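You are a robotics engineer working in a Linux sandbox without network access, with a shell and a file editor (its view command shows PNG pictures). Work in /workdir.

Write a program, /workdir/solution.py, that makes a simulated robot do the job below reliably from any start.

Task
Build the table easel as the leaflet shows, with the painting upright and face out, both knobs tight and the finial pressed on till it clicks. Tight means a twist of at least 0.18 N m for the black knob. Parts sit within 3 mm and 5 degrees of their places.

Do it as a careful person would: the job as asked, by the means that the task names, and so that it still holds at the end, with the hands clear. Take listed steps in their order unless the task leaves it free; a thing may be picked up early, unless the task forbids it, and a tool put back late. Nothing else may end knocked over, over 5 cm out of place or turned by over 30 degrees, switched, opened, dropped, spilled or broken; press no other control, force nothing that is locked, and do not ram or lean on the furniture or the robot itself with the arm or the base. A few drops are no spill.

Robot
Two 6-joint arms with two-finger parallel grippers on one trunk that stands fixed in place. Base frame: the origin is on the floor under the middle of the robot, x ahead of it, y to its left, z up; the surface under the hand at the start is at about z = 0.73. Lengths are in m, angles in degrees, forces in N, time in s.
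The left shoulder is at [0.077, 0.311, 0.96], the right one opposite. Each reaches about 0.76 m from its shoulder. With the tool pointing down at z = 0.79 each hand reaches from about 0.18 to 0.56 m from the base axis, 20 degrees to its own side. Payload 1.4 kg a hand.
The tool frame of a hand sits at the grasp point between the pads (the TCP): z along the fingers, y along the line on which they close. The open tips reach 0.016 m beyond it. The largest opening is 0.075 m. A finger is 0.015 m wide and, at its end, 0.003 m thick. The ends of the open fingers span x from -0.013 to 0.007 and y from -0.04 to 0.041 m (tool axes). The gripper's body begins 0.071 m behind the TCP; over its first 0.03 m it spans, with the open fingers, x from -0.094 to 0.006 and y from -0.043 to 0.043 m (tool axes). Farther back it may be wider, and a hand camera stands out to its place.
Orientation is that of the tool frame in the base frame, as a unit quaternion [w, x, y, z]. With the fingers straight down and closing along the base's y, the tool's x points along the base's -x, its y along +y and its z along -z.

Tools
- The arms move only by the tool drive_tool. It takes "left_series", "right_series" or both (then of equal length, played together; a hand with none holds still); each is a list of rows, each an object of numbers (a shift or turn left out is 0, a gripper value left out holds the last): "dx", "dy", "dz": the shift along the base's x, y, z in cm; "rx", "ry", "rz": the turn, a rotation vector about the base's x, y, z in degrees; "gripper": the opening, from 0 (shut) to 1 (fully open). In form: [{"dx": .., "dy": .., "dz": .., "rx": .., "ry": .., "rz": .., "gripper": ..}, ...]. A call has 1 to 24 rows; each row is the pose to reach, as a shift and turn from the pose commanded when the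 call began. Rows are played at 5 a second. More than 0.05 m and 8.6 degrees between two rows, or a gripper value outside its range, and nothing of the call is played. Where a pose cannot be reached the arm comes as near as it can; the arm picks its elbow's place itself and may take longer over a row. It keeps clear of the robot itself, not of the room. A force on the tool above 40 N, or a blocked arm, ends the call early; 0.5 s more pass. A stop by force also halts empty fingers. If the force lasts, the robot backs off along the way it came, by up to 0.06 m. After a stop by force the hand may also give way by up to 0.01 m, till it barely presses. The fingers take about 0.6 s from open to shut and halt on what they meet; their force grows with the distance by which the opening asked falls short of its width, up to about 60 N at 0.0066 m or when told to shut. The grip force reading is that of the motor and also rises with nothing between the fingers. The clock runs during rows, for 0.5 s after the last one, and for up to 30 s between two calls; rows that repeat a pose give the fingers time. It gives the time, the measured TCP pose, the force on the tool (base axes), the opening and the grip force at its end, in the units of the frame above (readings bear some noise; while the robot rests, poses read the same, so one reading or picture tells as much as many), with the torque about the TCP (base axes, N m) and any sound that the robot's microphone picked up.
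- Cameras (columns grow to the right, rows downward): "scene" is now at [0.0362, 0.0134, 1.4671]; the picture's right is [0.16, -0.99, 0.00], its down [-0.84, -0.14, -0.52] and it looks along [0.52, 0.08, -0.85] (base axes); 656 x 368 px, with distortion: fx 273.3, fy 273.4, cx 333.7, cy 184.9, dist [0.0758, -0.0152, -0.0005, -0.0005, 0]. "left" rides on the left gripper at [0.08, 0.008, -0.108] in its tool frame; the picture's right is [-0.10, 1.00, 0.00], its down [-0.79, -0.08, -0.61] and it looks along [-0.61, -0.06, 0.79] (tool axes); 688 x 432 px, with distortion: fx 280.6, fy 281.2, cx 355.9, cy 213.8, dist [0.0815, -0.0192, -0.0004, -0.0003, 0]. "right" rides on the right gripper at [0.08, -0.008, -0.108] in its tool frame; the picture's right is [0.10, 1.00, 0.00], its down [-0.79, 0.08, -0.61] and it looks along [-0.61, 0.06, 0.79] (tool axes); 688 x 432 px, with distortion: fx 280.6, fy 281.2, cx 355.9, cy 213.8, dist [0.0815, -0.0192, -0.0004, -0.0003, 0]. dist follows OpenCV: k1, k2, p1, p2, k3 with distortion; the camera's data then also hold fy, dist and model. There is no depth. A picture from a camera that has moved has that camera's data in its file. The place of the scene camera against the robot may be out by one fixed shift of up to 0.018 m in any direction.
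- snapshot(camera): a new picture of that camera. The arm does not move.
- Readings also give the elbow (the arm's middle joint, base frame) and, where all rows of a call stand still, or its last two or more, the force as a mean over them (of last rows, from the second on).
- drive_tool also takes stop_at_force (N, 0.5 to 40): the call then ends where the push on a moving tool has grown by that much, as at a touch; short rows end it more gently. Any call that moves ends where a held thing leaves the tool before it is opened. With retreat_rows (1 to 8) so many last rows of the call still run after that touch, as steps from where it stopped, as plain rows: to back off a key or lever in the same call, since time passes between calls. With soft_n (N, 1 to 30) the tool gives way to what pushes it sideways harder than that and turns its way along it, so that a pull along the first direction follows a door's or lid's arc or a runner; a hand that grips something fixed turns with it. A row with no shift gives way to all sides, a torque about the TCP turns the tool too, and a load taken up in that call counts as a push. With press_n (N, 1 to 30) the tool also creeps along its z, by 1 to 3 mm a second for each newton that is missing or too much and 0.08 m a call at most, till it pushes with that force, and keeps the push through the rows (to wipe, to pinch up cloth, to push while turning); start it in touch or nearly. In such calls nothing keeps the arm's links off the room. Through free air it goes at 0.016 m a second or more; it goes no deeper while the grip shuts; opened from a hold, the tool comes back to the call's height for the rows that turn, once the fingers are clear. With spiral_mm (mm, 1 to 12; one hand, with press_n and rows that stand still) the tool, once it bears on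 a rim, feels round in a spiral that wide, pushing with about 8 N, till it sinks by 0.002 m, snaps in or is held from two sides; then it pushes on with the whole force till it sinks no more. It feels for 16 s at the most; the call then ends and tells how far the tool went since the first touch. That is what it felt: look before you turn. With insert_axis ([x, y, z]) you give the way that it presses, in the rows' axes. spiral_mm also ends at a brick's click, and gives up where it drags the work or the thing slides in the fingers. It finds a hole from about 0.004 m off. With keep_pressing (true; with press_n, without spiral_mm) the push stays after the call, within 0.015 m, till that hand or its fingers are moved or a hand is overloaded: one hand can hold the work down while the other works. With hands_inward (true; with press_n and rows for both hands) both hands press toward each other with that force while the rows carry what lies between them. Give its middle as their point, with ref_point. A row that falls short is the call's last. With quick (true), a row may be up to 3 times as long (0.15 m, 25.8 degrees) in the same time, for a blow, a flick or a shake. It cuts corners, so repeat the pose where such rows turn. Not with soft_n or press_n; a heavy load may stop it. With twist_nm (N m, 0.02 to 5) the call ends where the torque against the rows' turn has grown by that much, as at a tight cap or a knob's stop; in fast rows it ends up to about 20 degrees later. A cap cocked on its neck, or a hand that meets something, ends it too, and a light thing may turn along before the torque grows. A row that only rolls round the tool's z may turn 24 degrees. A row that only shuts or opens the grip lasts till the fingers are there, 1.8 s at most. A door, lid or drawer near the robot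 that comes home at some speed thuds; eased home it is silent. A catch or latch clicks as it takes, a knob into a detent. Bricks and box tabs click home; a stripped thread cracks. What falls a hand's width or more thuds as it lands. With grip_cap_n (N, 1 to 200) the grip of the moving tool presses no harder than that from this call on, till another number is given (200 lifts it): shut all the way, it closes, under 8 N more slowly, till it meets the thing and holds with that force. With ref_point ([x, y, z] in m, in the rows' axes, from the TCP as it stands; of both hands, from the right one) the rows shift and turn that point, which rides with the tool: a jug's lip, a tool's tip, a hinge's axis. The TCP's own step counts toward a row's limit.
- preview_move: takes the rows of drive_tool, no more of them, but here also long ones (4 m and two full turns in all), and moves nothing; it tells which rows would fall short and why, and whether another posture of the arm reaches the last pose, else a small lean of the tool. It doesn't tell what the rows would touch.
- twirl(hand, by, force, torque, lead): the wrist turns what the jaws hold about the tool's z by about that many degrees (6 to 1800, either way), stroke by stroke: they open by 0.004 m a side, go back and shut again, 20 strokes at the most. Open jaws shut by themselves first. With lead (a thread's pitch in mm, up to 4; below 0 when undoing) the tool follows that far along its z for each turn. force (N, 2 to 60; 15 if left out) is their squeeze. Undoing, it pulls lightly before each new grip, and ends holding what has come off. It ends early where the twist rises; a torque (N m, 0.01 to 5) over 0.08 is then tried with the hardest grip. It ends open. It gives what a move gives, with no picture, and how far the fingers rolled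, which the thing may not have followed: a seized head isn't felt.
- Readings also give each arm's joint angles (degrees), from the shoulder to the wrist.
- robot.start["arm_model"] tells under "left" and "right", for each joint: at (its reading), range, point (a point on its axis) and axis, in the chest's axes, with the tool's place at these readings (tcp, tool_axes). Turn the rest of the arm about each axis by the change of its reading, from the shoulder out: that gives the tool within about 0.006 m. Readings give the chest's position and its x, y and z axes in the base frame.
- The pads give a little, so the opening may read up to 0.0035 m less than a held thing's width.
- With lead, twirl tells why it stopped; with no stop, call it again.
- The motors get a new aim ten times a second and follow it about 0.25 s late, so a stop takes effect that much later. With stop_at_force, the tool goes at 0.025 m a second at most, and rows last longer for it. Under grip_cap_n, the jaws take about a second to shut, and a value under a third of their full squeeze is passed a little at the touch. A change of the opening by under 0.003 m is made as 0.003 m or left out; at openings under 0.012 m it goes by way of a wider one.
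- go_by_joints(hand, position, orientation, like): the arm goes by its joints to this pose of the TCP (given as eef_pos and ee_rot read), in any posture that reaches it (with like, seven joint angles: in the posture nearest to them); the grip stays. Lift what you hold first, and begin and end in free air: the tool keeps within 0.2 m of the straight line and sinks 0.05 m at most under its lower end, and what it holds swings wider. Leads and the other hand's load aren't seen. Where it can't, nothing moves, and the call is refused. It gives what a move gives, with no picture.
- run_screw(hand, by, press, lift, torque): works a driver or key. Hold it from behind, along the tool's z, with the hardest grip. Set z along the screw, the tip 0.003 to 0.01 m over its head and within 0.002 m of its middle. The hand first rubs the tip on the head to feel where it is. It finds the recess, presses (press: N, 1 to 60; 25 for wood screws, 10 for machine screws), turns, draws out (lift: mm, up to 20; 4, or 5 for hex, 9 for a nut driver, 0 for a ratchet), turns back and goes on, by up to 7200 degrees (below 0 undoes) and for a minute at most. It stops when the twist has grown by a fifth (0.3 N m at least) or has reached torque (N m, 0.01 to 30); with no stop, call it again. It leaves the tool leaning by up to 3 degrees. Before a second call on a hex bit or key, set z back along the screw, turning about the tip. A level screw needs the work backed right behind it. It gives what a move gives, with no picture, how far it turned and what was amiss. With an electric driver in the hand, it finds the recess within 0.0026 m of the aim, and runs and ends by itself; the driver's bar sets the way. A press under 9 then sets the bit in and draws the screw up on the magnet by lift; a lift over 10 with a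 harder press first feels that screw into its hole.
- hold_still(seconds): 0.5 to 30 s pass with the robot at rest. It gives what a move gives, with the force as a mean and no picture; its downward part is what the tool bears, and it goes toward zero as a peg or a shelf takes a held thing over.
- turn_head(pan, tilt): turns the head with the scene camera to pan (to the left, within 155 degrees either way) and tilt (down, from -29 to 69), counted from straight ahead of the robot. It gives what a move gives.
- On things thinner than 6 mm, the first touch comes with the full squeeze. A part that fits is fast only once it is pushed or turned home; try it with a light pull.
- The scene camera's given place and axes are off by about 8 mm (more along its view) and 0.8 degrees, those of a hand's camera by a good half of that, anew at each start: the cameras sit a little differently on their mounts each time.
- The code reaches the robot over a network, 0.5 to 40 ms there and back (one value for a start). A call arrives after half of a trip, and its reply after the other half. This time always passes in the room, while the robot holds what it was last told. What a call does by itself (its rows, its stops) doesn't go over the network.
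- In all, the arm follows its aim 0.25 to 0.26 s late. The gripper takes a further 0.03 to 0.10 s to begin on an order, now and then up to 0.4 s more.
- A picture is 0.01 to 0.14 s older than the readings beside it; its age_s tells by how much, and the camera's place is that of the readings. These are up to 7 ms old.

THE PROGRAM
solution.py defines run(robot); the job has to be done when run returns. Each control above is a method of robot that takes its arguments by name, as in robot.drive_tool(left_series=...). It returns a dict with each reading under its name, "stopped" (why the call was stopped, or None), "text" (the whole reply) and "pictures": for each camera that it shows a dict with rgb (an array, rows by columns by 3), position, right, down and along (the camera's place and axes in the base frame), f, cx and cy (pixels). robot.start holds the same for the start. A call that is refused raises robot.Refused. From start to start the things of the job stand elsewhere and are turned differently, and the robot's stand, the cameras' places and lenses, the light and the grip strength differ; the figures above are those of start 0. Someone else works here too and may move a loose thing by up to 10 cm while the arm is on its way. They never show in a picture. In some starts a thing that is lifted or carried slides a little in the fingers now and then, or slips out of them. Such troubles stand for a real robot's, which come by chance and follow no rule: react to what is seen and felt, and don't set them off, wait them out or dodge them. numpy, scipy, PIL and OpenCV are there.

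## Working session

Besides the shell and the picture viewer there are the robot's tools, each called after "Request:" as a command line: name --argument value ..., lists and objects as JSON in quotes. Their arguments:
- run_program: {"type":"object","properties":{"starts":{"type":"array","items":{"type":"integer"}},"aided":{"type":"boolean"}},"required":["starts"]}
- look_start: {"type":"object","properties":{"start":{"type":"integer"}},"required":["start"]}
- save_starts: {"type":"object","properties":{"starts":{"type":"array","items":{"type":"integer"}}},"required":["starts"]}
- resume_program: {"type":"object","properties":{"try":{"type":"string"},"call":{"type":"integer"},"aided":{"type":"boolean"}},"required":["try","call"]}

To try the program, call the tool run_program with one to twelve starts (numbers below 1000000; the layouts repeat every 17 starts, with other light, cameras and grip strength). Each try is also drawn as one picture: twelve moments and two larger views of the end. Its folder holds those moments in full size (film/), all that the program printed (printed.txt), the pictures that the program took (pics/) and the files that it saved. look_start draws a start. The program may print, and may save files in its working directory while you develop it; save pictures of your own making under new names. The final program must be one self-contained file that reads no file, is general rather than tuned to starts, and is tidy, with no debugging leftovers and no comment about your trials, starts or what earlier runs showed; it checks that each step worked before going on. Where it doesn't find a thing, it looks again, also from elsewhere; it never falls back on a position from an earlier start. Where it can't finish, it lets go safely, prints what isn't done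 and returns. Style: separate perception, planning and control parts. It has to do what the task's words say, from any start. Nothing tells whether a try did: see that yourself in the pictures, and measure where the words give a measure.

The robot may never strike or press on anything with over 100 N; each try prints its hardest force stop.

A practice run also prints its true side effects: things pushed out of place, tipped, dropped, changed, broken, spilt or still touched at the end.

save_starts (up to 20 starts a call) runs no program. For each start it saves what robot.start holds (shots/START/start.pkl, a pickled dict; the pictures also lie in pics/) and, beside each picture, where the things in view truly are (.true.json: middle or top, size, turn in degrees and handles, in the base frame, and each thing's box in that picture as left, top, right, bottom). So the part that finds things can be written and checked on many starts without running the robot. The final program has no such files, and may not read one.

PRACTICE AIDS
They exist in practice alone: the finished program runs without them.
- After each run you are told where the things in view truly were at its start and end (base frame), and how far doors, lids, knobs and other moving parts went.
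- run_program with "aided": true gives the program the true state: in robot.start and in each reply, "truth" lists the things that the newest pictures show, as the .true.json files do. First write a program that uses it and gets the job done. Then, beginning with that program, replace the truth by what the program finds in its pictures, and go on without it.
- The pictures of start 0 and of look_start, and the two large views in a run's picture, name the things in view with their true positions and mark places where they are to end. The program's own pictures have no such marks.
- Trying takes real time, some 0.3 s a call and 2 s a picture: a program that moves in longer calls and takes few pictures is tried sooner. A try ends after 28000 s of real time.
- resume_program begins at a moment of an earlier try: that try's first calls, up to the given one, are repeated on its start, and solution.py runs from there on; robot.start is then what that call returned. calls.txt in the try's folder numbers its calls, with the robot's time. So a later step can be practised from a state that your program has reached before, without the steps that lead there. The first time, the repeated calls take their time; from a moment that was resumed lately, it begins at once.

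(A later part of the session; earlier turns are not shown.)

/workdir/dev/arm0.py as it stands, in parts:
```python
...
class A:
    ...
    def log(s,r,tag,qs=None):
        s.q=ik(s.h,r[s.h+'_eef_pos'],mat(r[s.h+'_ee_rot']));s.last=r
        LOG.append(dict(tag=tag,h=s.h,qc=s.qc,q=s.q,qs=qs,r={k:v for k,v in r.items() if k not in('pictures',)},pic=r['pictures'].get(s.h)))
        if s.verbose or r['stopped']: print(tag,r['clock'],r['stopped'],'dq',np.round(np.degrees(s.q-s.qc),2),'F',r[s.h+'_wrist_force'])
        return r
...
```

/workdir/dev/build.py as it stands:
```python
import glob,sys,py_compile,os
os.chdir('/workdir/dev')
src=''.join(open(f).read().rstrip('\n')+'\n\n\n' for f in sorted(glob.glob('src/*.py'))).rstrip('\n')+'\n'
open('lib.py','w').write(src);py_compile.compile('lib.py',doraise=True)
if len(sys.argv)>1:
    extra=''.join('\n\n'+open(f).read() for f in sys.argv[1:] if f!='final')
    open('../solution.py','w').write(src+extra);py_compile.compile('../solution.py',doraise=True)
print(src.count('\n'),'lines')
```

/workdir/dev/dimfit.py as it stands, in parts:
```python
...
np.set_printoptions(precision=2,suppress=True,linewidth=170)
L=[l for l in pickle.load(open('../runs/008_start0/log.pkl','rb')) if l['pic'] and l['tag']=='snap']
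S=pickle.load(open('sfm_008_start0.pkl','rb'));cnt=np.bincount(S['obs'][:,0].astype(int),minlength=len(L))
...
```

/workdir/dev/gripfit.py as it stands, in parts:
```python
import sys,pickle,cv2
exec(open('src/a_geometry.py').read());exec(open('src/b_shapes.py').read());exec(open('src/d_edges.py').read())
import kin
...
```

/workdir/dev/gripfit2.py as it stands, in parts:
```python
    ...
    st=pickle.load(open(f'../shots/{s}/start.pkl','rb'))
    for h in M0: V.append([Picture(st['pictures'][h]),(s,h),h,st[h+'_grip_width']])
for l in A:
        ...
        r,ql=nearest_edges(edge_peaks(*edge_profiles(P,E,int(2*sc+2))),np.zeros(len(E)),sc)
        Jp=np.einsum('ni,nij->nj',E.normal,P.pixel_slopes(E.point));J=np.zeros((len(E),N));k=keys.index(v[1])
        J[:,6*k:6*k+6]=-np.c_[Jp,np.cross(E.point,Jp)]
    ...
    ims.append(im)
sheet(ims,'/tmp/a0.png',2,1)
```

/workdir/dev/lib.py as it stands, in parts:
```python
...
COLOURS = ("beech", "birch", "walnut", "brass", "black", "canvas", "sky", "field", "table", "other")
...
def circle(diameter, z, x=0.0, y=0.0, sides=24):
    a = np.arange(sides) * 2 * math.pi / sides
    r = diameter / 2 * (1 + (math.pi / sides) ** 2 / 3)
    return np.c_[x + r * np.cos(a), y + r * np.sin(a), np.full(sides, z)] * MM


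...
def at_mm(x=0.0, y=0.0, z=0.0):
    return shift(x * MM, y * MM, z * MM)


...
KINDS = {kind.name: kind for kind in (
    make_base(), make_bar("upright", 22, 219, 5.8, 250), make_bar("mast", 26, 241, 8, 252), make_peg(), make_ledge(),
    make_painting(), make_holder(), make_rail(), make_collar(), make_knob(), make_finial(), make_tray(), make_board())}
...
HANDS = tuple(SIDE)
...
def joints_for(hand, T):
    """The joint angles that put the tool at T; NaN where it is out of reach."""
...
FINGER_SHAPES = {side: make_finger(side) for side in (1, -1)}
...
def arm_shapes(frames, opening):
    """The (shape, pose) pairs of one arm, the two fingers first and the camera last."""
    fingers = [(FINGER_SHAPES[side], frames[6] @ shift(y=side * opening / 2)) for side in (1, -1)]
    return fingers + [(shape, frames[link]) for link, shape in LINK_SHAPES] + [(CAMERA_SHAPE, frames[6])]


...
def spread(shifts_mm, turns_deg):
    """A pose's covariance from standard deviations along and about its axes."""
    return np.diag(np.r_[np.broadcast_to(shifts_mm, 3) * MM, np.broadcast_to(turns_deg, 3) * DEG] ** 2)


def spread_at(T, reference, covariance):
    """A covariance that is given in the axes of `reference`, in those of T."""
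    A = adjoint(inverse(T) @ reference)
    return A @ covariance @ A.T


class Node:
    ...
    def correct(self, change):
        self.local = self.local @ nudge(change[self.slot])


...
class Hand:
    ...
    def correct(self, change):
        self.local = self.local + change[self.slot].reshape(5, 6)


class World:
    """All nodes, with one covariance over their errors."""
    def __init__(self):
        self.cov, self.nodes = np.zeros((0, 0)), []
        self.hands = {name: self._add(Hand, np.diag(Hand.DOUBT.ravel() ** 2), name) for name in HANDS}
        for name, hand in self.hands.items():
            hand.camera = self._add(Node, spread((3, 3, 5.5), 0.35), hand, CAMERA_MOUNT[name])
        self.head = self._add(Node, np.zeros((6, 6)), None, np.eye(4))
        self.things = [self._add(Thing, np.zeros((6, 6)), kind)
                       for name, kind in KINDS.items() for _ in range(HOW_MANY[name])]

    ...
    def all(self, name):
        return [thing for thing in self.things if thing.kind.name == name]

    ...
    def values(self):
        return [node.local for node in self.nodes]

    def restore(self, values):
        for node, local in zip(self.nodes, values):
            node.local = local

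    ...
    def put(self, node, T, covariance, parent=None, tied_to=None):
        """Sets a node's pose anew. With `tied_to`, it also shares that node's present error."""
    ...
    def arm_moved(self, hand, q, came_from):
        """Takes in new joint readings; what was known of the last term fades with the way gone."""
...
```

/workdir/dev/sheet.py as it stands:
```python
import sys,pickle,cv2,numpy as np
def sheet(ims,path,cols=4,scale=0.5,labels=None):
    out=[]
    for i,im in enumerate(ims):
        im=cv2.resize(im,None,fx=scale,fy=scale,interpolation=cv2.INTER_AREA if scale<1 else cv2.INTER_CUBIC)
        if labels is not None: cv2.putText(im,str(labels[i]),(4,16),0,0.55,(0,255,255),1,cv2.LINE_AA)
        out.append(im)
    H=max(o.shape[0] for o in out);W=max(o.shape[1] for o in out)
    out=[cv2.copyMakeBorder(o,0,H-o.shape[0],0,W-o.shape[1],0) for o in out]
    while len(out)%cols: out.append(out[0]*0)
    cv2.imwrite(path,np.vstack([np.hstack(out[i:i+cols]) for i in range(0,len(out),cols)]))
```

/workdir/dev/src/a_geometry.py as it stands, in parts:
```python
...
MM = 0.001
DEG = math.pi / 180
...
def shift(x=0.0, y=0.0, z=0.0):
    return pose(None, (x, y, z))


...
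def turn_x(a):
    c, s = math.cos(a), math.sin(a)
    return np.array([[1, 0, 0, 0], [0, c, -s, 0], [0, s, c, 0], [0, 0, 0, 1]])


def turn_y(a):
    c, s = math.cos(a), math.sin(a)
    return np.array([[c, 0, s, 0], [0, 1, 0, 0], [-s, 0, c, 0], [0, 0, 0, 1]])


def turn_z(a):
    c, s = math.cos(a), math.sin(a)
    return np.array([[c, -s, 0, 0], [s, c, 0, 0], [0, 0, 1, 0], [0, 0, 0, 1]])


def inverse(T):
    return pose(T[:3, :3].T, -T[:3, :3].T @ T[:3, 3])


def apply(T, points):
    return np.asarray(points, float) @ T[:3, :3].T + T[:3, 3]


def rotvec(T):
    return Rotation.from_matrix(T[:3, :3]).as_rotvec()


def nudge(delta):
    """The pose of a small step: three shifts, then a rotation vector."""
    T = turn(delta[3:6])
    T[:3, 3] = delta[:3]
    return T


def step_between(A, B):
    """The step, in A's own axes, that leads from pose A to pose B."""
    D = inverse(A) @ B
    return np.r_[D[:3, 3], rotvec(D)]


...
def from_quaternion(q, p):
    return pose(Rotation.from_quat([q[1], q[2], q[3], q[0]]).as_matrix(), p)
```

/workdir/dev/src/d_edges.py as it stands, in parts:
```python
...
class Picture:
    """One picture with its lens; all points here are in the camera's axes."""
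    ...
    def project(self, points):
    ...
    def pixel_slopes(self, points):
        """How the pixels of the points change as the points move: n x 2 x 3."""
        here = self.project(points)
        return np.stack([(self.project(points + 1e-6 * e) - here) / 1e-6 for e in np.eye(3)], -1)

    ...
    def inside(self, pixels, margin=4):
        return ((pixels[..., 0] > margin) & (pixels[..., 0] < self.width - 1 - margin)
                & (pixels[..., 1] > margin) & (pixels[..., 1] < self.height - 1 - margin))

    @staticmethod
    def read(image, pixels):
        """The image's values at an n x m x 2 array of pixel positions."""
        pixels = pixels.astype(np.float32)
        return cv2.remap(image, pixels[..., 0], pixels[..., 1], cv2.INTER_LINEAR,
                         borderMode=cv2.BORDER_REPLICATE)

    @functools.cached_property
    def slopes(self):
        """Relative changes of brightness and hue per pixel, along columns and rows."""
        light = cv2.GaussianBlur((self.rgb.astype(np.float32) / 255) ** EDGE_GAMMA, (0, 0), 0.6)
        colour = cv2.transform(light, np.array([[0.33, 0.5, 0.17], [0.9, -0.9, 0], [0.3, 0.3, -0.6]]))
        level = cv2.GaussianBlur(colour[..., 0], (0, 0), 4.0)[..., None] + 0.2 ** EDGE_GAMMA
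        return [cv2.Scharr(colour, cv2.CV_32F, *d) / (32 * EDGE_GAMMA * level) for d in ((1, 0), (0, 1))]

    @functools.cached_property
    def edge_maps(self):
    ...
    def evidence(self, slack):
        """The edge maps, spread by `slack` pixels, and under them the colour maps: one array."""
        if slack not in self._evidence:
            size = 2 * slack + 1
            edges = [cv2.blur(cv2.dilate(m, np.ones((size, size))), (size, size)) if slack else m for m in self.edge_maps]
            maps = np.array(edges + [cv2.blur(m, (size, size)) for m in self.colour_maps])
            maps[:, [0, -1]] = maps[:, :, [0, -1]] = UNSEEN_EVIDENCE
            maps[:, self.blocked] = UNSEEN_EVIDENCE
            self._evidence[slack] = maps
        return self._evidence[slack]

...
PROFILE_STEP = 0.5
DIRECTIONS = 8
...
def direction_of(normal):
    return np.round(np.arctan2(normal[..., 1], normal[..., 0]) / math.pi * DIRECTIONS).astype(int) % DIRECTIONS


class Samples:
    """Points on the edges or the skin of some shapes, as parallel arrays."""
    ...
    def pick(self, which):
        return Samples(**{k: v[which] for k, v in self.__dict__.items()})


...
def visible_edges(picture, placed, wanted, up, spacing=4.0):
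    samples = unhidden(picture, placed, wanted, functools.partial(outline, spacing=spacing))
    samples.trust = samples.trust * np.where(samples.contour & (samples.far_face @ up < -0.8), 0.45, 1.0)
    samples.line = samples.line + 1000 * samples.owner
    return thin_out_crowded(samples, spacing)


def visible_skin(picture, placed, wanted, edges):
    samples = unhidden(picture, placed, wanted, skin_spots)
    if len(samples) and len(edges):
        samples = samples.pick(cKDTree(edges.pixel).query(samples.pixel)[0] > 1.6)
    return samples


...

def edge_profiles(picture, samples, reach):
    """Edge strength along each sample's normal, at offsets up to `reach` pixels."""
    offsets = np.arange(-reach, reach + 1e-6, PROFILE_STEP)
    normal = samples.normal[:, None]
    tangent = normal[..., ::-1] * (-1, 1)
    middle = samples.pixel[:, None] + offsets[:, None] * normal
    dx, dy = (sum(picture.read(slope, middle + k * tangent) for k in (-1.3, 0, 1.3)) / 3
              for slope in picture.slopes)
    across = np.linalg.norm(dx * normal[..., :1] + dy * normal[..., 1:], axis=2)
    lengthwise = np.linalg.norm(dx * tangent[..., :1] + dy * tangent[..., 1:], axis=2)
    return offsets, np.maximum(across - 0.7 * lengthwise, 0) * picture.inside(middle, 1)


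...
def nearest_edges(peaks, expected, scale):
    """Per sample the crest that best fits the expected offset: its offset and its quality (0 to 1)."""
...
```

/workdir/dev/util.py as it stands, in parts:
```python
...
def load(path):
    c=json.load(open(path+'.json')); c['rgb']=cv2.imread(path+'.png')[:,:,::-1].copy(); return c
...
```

```bash
cd /workdir/dev && sed -i 's/^        self.head = self._add(Node, np.zeros((6, 6)), None, np.eye(4))/        self.head, self.lens = (self._add(Node, np.zeros((6, 6)), None, np.eye(4)) for _ in range(2))/' src/f1_world.py && cat > src/f2_view.py <<'E'
# ======================================================================
# Perception, part 4: matching the belief to a picture
# ======================================================================

@dataclass(eq=False)
class Fit:
    """A match of some nodes to a picture, not yet taken into the covariance."""
    values: list
    slope: np.ndarray
    information: np.ndarray
    surprise: float
    edge_share: dict
    colour_share: dict
    amount: dict

    def holds(self, node):
        return self.amount[node] >= 5 and self.merit(node) > 0.52 and self.colour_share[node] > 0.35

    def merit(self, node):
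        return 0.65 * self.edge_share[node] + 0.35 * self.colour_share[node]

    @property
    def worth(self):
        return sum(math.sqrt(amount) * (self.merit(node) - 0.3) for node, amount in self.amount.items()) - 0.02 * self.surprise


class View:
    """A picture together with the camera that took it."""

    def __init__(self, world, picture, camera):
        self.world, self.picture, self.camera = world, picture, camera
        self.random = np.random.default_rng(0)
        self.aim()

    def aim(self):
        self.world.put(self.world.lens, self.camera.pose, spread(0.1, 0.02), self.camera)

    @property
    def pose(self):
        return self.world.lens.pose

    def scene(self):
        """The nodes, and their (shape, pose in the camera's axes) pairs."""
        back = inverse(self.pose)
        items = [(thing, thing.shape, thing.pose) for thing in self.world.things if thing.known]
        for hand in self.world.hands.values():
            shapes = arm_shapes(hand.frames, hand.opening)
            items += [(hand, shape, T) for shape, T in (shapes[:-1] if hand.camera is self.camera else shapes)]
        return [node for node, _, _ in items], [(shape, back @ T) for _, shape, T in items]

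    def render(self, nodes, spacing=4.0):
        """The visible edge and skin samples of the nodes, with `owner` counting in `nodes`."""
        owners, placed = self.scene()
        wanted = [i for i, node in enumerate(owners) if node in nodes and placed[i][0].trust.any()]
        wanted = [i for i in wanted if isinstance(owners[i], Thing) or placed[i][0] in FINGER_SHAPES.values()]
        edges = visible_edges(self.picture, placed, wanted, self.pose[2, :3], spacing)
        skin = visible_skin(self.picture, placed, wanted, edges)
        to_node = np.array([inverse(node.pose) @ self.pose for node in nodes])
        for samples in (edges, skin):
            samples.owner = np.array([nodes.index(owners[i]) for i in samples.owner], int)
            samples.local = transform_each(to_node[samples.owner], samples.point)
        return edges, skin

    def follow(self, samples, nodes):
        """Moves the samples' pixels to the present belief; gives their change per step of their node (n x 2 x 6)."""
        back = inverse(self.pose)
        T = np.array([back @ node.pose for node in nodes])[samples.owner]
        samples.point = transform_each(T, samples.local)
        samples.pixel = self.picture.project(samples.point)
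        by_shift = self.picture.pixel_slopes(samples.point) @ T[:, :3, :3]
        return np.concatenate([by_shift, np.cross(samples.local[:, None], by_shift)], 2)

    def slopes(self, nodes):
        return np.array([self.world.slope(node, self.world.lens) for node in nodes])

    @staticmethod
    def edge_weights(edges):
        """Many samples on one edge tell little more than a few."""
        _, which, count = np.unique(edges.line, return_inverse=True, return_counts=True)
        return edges.trust / np.sqrt(1 + count[which] / 5)

    def guesses(self, nodes, edges, skin, count=3):
        """Changes of the state, within its doubt, that bring the nodes onto their likeness in the picture."""
        weight = np.r_[self.edge_weights(edges), np.zeros(len(skin))]
        for k in range(len(nodes)):
            mine = np.flatnonzero(skin.owner == k)
            weight[len(edges) + mine] = 0.6 * weight[:len(edges)][edges.owner == k].sum() / max(len(mine), 8)
        layer = np.r_[direction_of(edges.normal), DIRECTIONS + skin.colour]
        samples = Samples(**{key: np.concatenate([getattr(edges, key), getattr(skin, key)]) for key in ("local", "owner")})
        use = self.random.permutation(len(samples))[:320]
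        samples, layer, weight = samples.pick(use), layer[use], (weight[use] / weight[use].sum()).astype(np.float32)
        variances, axes = np.linalg.eigh(self.world.cov)
        root = axes * np.sqrt(np.maximum(variances, 0))
        moves = self.follow(samples, nodes) @ (self.slopes(nodes) @ root)[samples.owner]
        _, sizes, modes = np.linalg.svd((moves * np.sqrt(weight)[:, None, None]).reshape(-1, len(root)), full_matrices=False)
        sizes = sizes[:max(1, min(7, np.sum(sizes > 0.6)))]
        if sizes[0] < 0.8:
            return [np.zeros(len(root))]
        modes = modes[:len(sizes)].T
        moves = (moves @ modes).reshape(-1, len(sizes)).T.astype(np.float32)
        slacks = [s for s in (8, 4, 2, 1) if s == 1 or np.prod(np.maximum(2.5 * sizes / s, 1)) > 25]
        best, width = np.zeros((1, len(sizes))), np.full(len(sizes), 1.3)
        for slack in [slacks[0]] + slacks + [1, 0]:
            tries = np.r_[best, best[self.random.integers(len(best), size=1500)] + width * self.random.normal(size=(1500, len(sizes)))]
            pixels = samples.pixel.astype(np.float32) + (tries.astype(np.float32) @ moves).reshape(len(tries), -1, 2)
            score = self.picture.score(pixels, layer, weight, slack) - 0.003 * np.sum(tries ** 2, 1)
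            best = tries[distinct(tries * sizes, score, max(slack, 1) * 0.8, 14 if slack > 1 else 6)]
            width = np.minimum(max(slack, 1) * 0.6 / sizes, 0.8)
        apart = distinct(best * sizes, -np.arange(len(best)), 2.5, count)
        return list(best[apart] @ (root @ modes).T)

    def settle(self, nodes, change, scales):
        """Starts from a change of the state and draws the nodes' edges onto those of the picture."""
        world, before = self.world, self.world.values()
        world.correct(change)
        edges, skin = self.render(nodes)
        weight = self.edge_weights(edges) ** 2
        member = (edges.owner == np.arange(len(nodes))[:, None]).astype(float)
        for scale in scales:
            rows = np.einsum("ni,nij->nj", edges.normal, self.follow(edges, nodes))
            miss, quality = nearest_edges(self.picture, edges, scale)
            noise = 0.3 ** 2 + (0.3 * MM * self.picture.focal[0] / edges.point[:, 2]) ** 2
            w = member * weight * quality / noise / (1 + (miss / (0.7 * scale)) ** 2) ** 2 / max(1, scale / 1.5) ** 2
            information = block_diag(*((rows.T * w[:, None]) @ rows))
            slope = self.slopes(nodes).reshape(6 * len(nodes), -1)
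            shared = world.cov @ slope.T
            pull = np.linalg.solve(np.eye(len(slope)) + information @ slope @ shared,
                                   ((w * miss) @ rows).ravel() + information @ slope @ change)
            world.correct(shared @ pull - change)
            change = shared @ pull
        self.follow(edges, nodes)
        self.follow(skin, nodes)
        miss, quality = nearest_edges(self.picture, edges, 1.0)
        weight = member * self.edge_weights(edges)
        close = quality * np.exp(-0.5 * miss ** 2 / (0.8 ** 2 + (0.4 * MM * self.picture.focal[0] / edges.point[:, 2]) ** 2))
        coloured = self.picture.colour_agreement(skin)
        fit = Fit(world.values(), slope, information, float(pull @ slope @ change),
                  dict(zip(nodes, weight @ close / (weight.sum(1) + 1e-9))),
                  {node: (coloured[skin.owner == k].sum() + 0.6) / (np.sum(skin.owner == k) + 1) for k, node in enumerate(nodes)},
                  dict(zip(nodes, weight.sum(1))))
        fit.change = change
        world.restore(before)
        return fit

    def best_fit(self, nodes):
        edges, skin = self.render(nodes)
        if len(edges) < 5:
            return None
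        scales = (3, 2, 1.5, 1) if len(nodes) > 1 else (2, 1.5, 1, 1)
        return max((self.settle(nodes, guess, scales) for guess in self.guesses(nodes, edges, skin)), key=lambda fit: fit.worth)

    def accept(self, fit):
        world = self.world
        shared = world.cov @ fit.slope.T
        gain = np.linalg.solve(np.eye(len(fit.slope)) + fit.information @ fit.slope @ shared, fit.information)
        world.restore(fit.values)
        world.cov = world.cov - shared @ gain @ shared.T
        world.cov = (world.cov + world.cov.T) / 2

    def own_blur(self, thing):
        """By how many pixels the thing's own doubt, apart from the camera's, may move it."""
        own = np.sqrt(np.diag(self.world.cov[thing.slot, thing.slot]))
        distance = np.linalg.norm(thing.middle - self.pose[:3, 3])
        return (own[:3].max() + own[3:].max() * thing.shape.radius / 2) * self.picture.focal[0] / distance

    def block_own_hand(self):
        """Keeps the camera's own fingers from passing for anything else."""
        owners, placed = self.scene()
        own = [pair for node, pair in zip(owners, placed) if node is self.camera.parent]
        self.picture.block(own[:3])

    def match_fingers(self):
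        fit = self.best_fit([self.camera.parent])
        if fit and fit.edge_share[self.camera.parent] > 0.5:
            self.accept(fit)

    def match(self, things):
        """Updates the belief from these things. Tells, for each one that is in view, whether it is as believed."""
        self.block_own_hand()
        things = [thing for thing in things if thing.known]
        if not things:
            return {}
        edges, _ = self.render(things)
        amount = dict(zip(things, np.bincount(edges.owner, self.edge_weights(edges), len(things))))
        things = sorted((thing for thing in things if amount[thing] >= 5), key=amount.get, reverse=True)
        found = dict.fromkeys(things, False)
        fit = self.best_fit(things) if len(things) > 1 else None
        sure = [thing for thing in things if fit and fit.holds(thing)]
        sure = [thing for thing in sure if self.own_blur(thing) < 2.5] or sure[:1]
        if sure:
            self.accept(fit if sure == things else self.settle(sure, fit.change, (1.5, 1)))
            found.update(dict.fromkeys(sure, True))
        for thing in things:
            if not found[thing]:
                fit = self.best_fit([thing])
                found[thing] = bool(fit and fit.holds(thing))
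                if found[thing]:
                    self.accept(fit)
                elif not fit or fit.amount[thing] < 5:
                    del found[thing]
        return found


def distinct(points, score, gap, count):
    """The indices of the best points that lie at least `gap` apart."""
    order, chosen = np.argsort(-score)[:40 * count], []
    while len(order) and len(chosen) < count:
        chosen.append(order[0])
        order = order[np.linalg.norm(points[order] - points[order[0]], axis=1) > gap]
    return chosen


E
python - <<'E'
s=open('src/d_edges.py').read()
a=s.index('def edge_profiles')
s=s[:a]+'''def nearest_edges(picture, samples, scale):
    """Per sample the picture's best edge within about `scale` pixels along the normal: its offset and quality (0 to 1)."""
    offsets = np.arange(-2 * scale - 1, 2 * scale + 1.01, PROFILE_STEP)
    if not len(samples):
        return np.zeros(0), np.zeros(0)
    normal = samples.normal[:, None]
    tangent = normal[..., ::-1] * (-1, 1)
    middle = samples.pixel[:, None] + offsets[:, None] * normal
    dx, dy = (sum(picture.read(slope, middle + k * tangent) for k in (-1.3, 0, 1.3)) / 3 for slope in picture.slopes)
    across = np.linalg.norm(dx * normal[..., :1] + dy * normal[..., 1:], axis=2)
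    lengthwise = np.linalg.norm(dx * tangent[..., :1] + dy * tangent[..., 1:], axis=2)
    strength = np.maximum(across - 0.7 * lengthwise, 0) * picture.inside(middle, 1)
    left, mid, right = strength[:, :-2], strength[:, 1:-1], strength[:, 2:]
    fine = 0.5 * (left - right) / np.minimum(left - 2 * mid + right, -1e-9)
    where = offsets[1:-1] + np.clip(fine, -0.5, 0.5) * PROFILE_STEP
    crest = np.where((mid > left) & (mid >= right), mid, 0.0)
    quality = crest ** 2 / (crest ** 2 + 0.015 ** 2)
    best = np.arange(len(samples)), (quality * np.sqrt(crest) * np.exp(-0.5 * (where / scale) ** 2)).argmax(1)
    return where[best], quality[best]
'''
s=s.replace('''    @functools.cached_property
    def colour_maps''','''    def colour_agreement(self, skin):
        column, row = np.clip(skin.pixel.round().astype(int), 0, (self.width - 1, self.height - 1)).T
        return self.colour_maps[skin.colour, row, column]

    def silhouette(self, placed):
        """The pixels that some (shape, pose) pairs cover."""
        mask = np.zeros((self.height, self.width), np.uint8)
        for shape, T in placed:
            for solid in shape.solids:
                corners = apply(T, solid.corners)
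                ahead = corners[corners[:, 2] > 0.02]
                between = (ahead[:, None] + np.linspace(0, 1, 7)[:, None, None, None] * (corners - ahead[:, None])).reshape(-1, 3)
                pixels = self.project(between[between[:, 2] > 0.02])
                if len(pixels):
                    cv2.fillConvexPoly(mask, cv2.convexHull(pixels.round().astype(np.int32)), 1)
        return mask

    def block(self, placed):
        self.blocked = cv2.dilate(self.silhouette(placed), np.ones((5, 5))) > 0
        self._evidence = {}

    @functools.cached_property
    def colour_maps''')
s=s.replace("edges + [cv2.blur(m, (size, size)) for m in self.colour_maps]","edges + [cv2.blur(m, (size, size)) for m in self.colour_maps]")
open('src/d_edges.py','w').write(s)
s=open('src/a_geometry.py').read()
s=s.replace('''def rotvec(T)''','''def transform_each(T, points):
    return np.einsum("nij,nj->ni", T[:, :3, :3], points) + T[:, :3, 3]


def rotvec(T)''')
open('src/a_geometry.py','w').write(s)
s=open('src/f2_view.py').read()
s=s.replace("    values: list\n","    values: list\n    change: np.ndarray\n").replace("Fit(world.values(), slope","Fit(world.values(), change, slope").replace("        fit.change = change\n","")
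open('src/f2_view.py','w').write(s)
E
cat > src/e_colours.py <<'E'
def colour_maps(rgb, white):
    return np.full((len(COLOURS),)+rgb.shape[:2], 0.6, np.float32)
E
cat > tools.py <<'E'
from lib import *
import pickle,json,time
from sheet import sheet
np.set_printoptions(precision=2,suppress=True,linewidth=170)
U6=np.r_[[1e3]*3,[1/DEG]*3]
NAMES={'easel base':'base','easel upright':'upright','easel mast':'mast','stop peg':'peg','easel ledge':'ledge','landscape painting':'painting','canvas holder':'holder','top rail':'rail','brass collar':'collar','black knob':'knob','walnut finial':'finial','fittings board':'board'}
def read_q(r,h): return joints_for(h,from_quaternion(r[h+'_ee_rot'],r[h+'_eef_pos']))
def truth_pose(t):
    n=NAMES[t['name']];k=KINDS[n];R=turn_z(t['yaw']*DEG)
    if n in('upright','mast','peg'):R=R@turn_x(-90*DEG)
    if n=='holder':R=R@turn_y(math.pi)@turn_z(0)
    if n=='finial':R=R@turn_x(-82*DEG)
    return shift(*t['centre'])@R@shift(*-k.shape.middle)
def draw(view,nodes=None,z=1.0,centre=None,size=None,gam=0.8,marks=None):
    P=view.picture;w=view.world;nodes=nodes or [t for t in w.things if t.known]
    size=size or (int(P.width*z),int(P.height*z));c=np.array([P.width/2,P.height/2]) if centre is None else P.project(apply(inverse(view.pose),centre))
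    s=-z if view.camera is not w.head else z
    M=np.array([[s,0,size[0]/2-s*c[0]],[0,s,size[1]/2-s*c[1]]]);im=cv2.warpAffine((255*(P.rgb[:,:,::-1]/255.)**gam).astype(np.uint8),M,size,flags=cv2.INTER_CUBIC)
    if nodes:
        E,S=view.render(nodes,4/max(1,z/1.5))
        for p,o in zip(E.pixel@M[:,:2].T+M[:,2],E.owner):
            ok=None if marks is None else marks.get(nodes[o])
            cv2.circle(im,tuple((p*16).astype(int)),12,(255,255,0) if ok is None else (0,255,0) if ok else (0,0,255),-1,cv2.LINE_AA,4)
    return im
E
cat > t1.py <<'E'
from tools import *
F=pickle.load(open('fit.pkl','rb'));A=pickle.load(open('../runs/008_start0/log.pkl','rb'));L=[l for l in A if l['pic'] and l['tag']=='snap']
w=World();rng=np.random.default_rng(1);TT={}
for n,T in zip(F['names'],F['T']):
    t=next(t for t in w.all(n) if not t.known)
    if n=='rail':T=T@at_mm(z=7)
    if n=='collar':T=T@at_mm(z=4.5)
    TT[t]=T;c=spread_at(T,pose(None,T[:3,3]),spread((3,3,.7),(.3,.3,1.5)));w.put(t,T@nudge(rng.multivariate_normal(np.zeros(6),c)),c)
ims=[];first={'left':2,'right':2}
for i,l in enumerate(L):
    for h in HANDS: w.arm_moved(w.hands[h],read_q(l['r'],h),np.sign(l['qc']-l['q']) if h==l['h'] else w.hands[h].came_from);w.hands[h].opening=l['r'][h+'_grip_width']
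    t0=time.time();H=w.hands[l['h']];v=View(w,Picture(l['pic']),H.camera)
    if first[l['h']]>0: v.match_fingers();first[l['h']]-=1
    p0=v.pose;f=v.match(w.things)
    if i%4==0 or not all(f.values()): print(i,l['h'],'%.2fs'%(time.time()-t0),sum(f.values()),[t.kind.name for t in f if not f[t]],step_between(p0,v.pose)*U6,step_between(F['cams'][i],v.pose)*U6)
    if i in(0,12,33,49):ims.append(draw(v,marks=f))
for h in HANDS:print(w.hands[h].local/DEG)
print([(t.kind.name,((t.middle-apply(TT[t],t.shape.middle))*1e3).round(1).tolist()) for t in w.things])
sheet(ims,'/tmp/a0.png',2,1)
E
python build.py && time python t1.py
```

```text
1326 lines
0 left 0.58s 5 [] [-0.1   0.9  -3.82 -0.61 -1.32  0.55] [ 2.48  0.83  0.41  0.06 -0.45 -0.02]
4 left 0.16s 6 [] [ 0.   -0.33 -2.2   0.1  -0.39 -0.06] [ 4.09  0.7  -0.78  0.16 -0.02 -0.05]
8 left 0.14s 8 [] [ 0.45 -0.4  -1.87  0.09 -0.39  0.19] [ 2.78  0.62 -3.47  0.23  0.16 -0.09]
12 left 0.15s 6 [] [-0.03  0.33 -0.84  0.23 -0.12 -0.11] [ 4.33  1.55 -1.98  0.14  0.22  0.1 ]
16 left 0.13s 5 [] [-0.12  0.38 -0.59 -0.14  0.09 -0.05] [-6.76 -0.48 -0.82 -0.05  0.1  -0.19]
20 left 0.12s 6 [] [-0.96 -0.85 -1.33  0.18 -0.11 -0.  ] [ 5.33 -0.54 -2.12  0.19  0.37  0.01]
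24 left 0.15s 5 [] [-0.13  0.02 -0.08 -0.11  0.01 -0.08] [-6.21 -3.79 -1.58  0.02 -0.05 -0.25]
26 left 0.23s 11 ['ledge'] [-0.28 -0.75 -0.44  0.02  0.19 -0.15] [-3.37 -0.77 -7.16  0.12  0.17 -0.3 ]
28 left 0.13s 3 [] [ 0.52  1.44  0.91 -0.17 -0.19  0.2 ] [-3.49 -4.   -1.67 -0.13 -0.85 -0.09]
32 left 0.14s 6 [] [-0.43  0.55 -0.1  -0.16 -0.1  -0.13] [ 4.92  1.56 -5.75  1.55 -0.39  0.5 ]
36 right 0.14s 7 [] [ 1.    2.45  0.39 -0.5  -0.33  0.2 ] [ 4.86  0.67  4.13 -0.16  0.17  0.31]
40 right 0.18s 10 [] [-0.59 -1.26 -0.73  0.16 -0.07 -0.17] [-5.31  1.81 -5.7   0.24  0.06 -0.28]
44 right 0.12s 6 [] [ 1.18  0.42 -1.15  0.05  0.19  0.22] [-3.63 -0.36 -6.64  0.15 -0.1  -0.18]
48 right 0.14s 9 [] [ 0.51  1.29 -0.02 -0.2   0.18  0.16] [ 5.2  -2.48 -4.34  0.32  0.1   0.29]
52 right 0.16s 6 ['painting'] [ 0.3  -0.59 -2.07  0.43  0.19  0.01] [-15.86  -7.25   3.1   -1.33   0.47   0.87]
55 right 0.17s 4 ['painting'] [ 0.61  0.65  0.68 -0.26  0.25  0.02] [ 6.62 -4.01 -5.75  0.17  0.52  0.15]
56 right 0.08s 3 [] [ 0.51 -0.02 -1.11  0.26  0.25  0.06] [-11.19  -3.93  -6.43  -2.46   0.39  -1.13]
60 right 0.12s 6 [] [-0.    0.03 -0.12 -0.2  -0.22  0.  ] [5.96 3.14 1.25 0.49 0.62 0.21]
64 right 0.12s 7 [] [-0.15  0.56 -0.06 -0.03  0.05  0.22] [-3.26 -1.46 -7.01  0.39 -0.28 -0.23]
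[[ 0.29 -0.61  0.23  1.82  0.57 -1.02]
 [ 0.    0.07 -0.04  0.45  0.54  0.16]
 [ 0.    0.    0.    0.14 -0.    0.01]
 [-0.12 -0.09 -0.01 -0.05 -0.08 -0.09]
 [ 0.   -0.    0.   -0.   -0.    0.  ]]
[[-0.14 -1.1   0.75  1.78 -0.56 -2.53]
 [ 0.    0.12 -0.09  0.36 -0.03  0.16]
 [ 0.    0.    0.    0.09 -0.01 -0.06]
 [-0.1  -0.14  0.   -0.07 -0.08 -0.12]
 [-0.1  -0.02 -0.02 -0.01 -0.17  0.05]]
[('base', [-9.1, -0.4, -1.0]), ('upright', [-8.7, -0.2, -1.0]), ('upright', [-8.6, -0.2, -1.0]), ('mast', [-8.5, -0.1, -1.0]), ('peg', [-9.7, -0.5, 0.0]), ('peg', [-9.7, -0.5, -0.0]), ('ledge', [-8.1, -0.2, -0.8]), ('painting', [-9.9, -0.9, -1.1]), ('holder', [-9.7, -0.8, -1.9]), ('rail', [-8.3, -0.1, -1.0]), ('collar', [-9.9, -0.7, -0.9]), ('collar', [-9.8, -0.6, -1.1]), ('knob', [-9.7, -0.8, -1.9]), ('knob', [-9.8, -0.6, -0.3]), ('finial', [-9.8, -1.0, 0.6]), ('tray', [-8.6, -0.2, -0.8]), ('board', [-9.8, -0.6, -1.6])]
real	0m10.695s
user	0m20.224s
sys	0m0.358s
```

```bash
cd /workdir; ls; ls dev dev/src; wc -l dev/src/*
```

```text
__pycache__
dev
pics
runs
shots
solution.py
start0
dev:
__pycache__
arm0.py
armfit.py
armfit2.py
build.py
dimfit.py
dimfit2.py
fit.pkl
fric.py
gauge.py
gripfit.py
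gripfit2.py
gripviews.json
kin.py
kin0.py
leaf.py
lib.py
models0.py
plan_grip.py
plan_views.py
plan_views2.py
reach.py
sfm.py
sfm_008_start0.pkl
sheet.py
src
t1.py
tools.py
util.py
views.json
zoom.py

dev/src:
a_geometry.py
b_shapes.py
c1_parts.py
c2_robot.py
d_edges.py
e_colours.py
f1_world.py
f2_view.py
h_space.py
  125 dev/src/a_geometry.py
  162 dev/src/b_shapes.py
  154 dev/src/c1_parts.py
  166 dev/src/c2_robot.py
  244 dev/src/d_edges.py
    2 dev/src/e_colours.py
  189 dev/src/f1_world.py
  212 dev/src/f2_view.py
   68 dev/src/h_space.py
 1322 total
```

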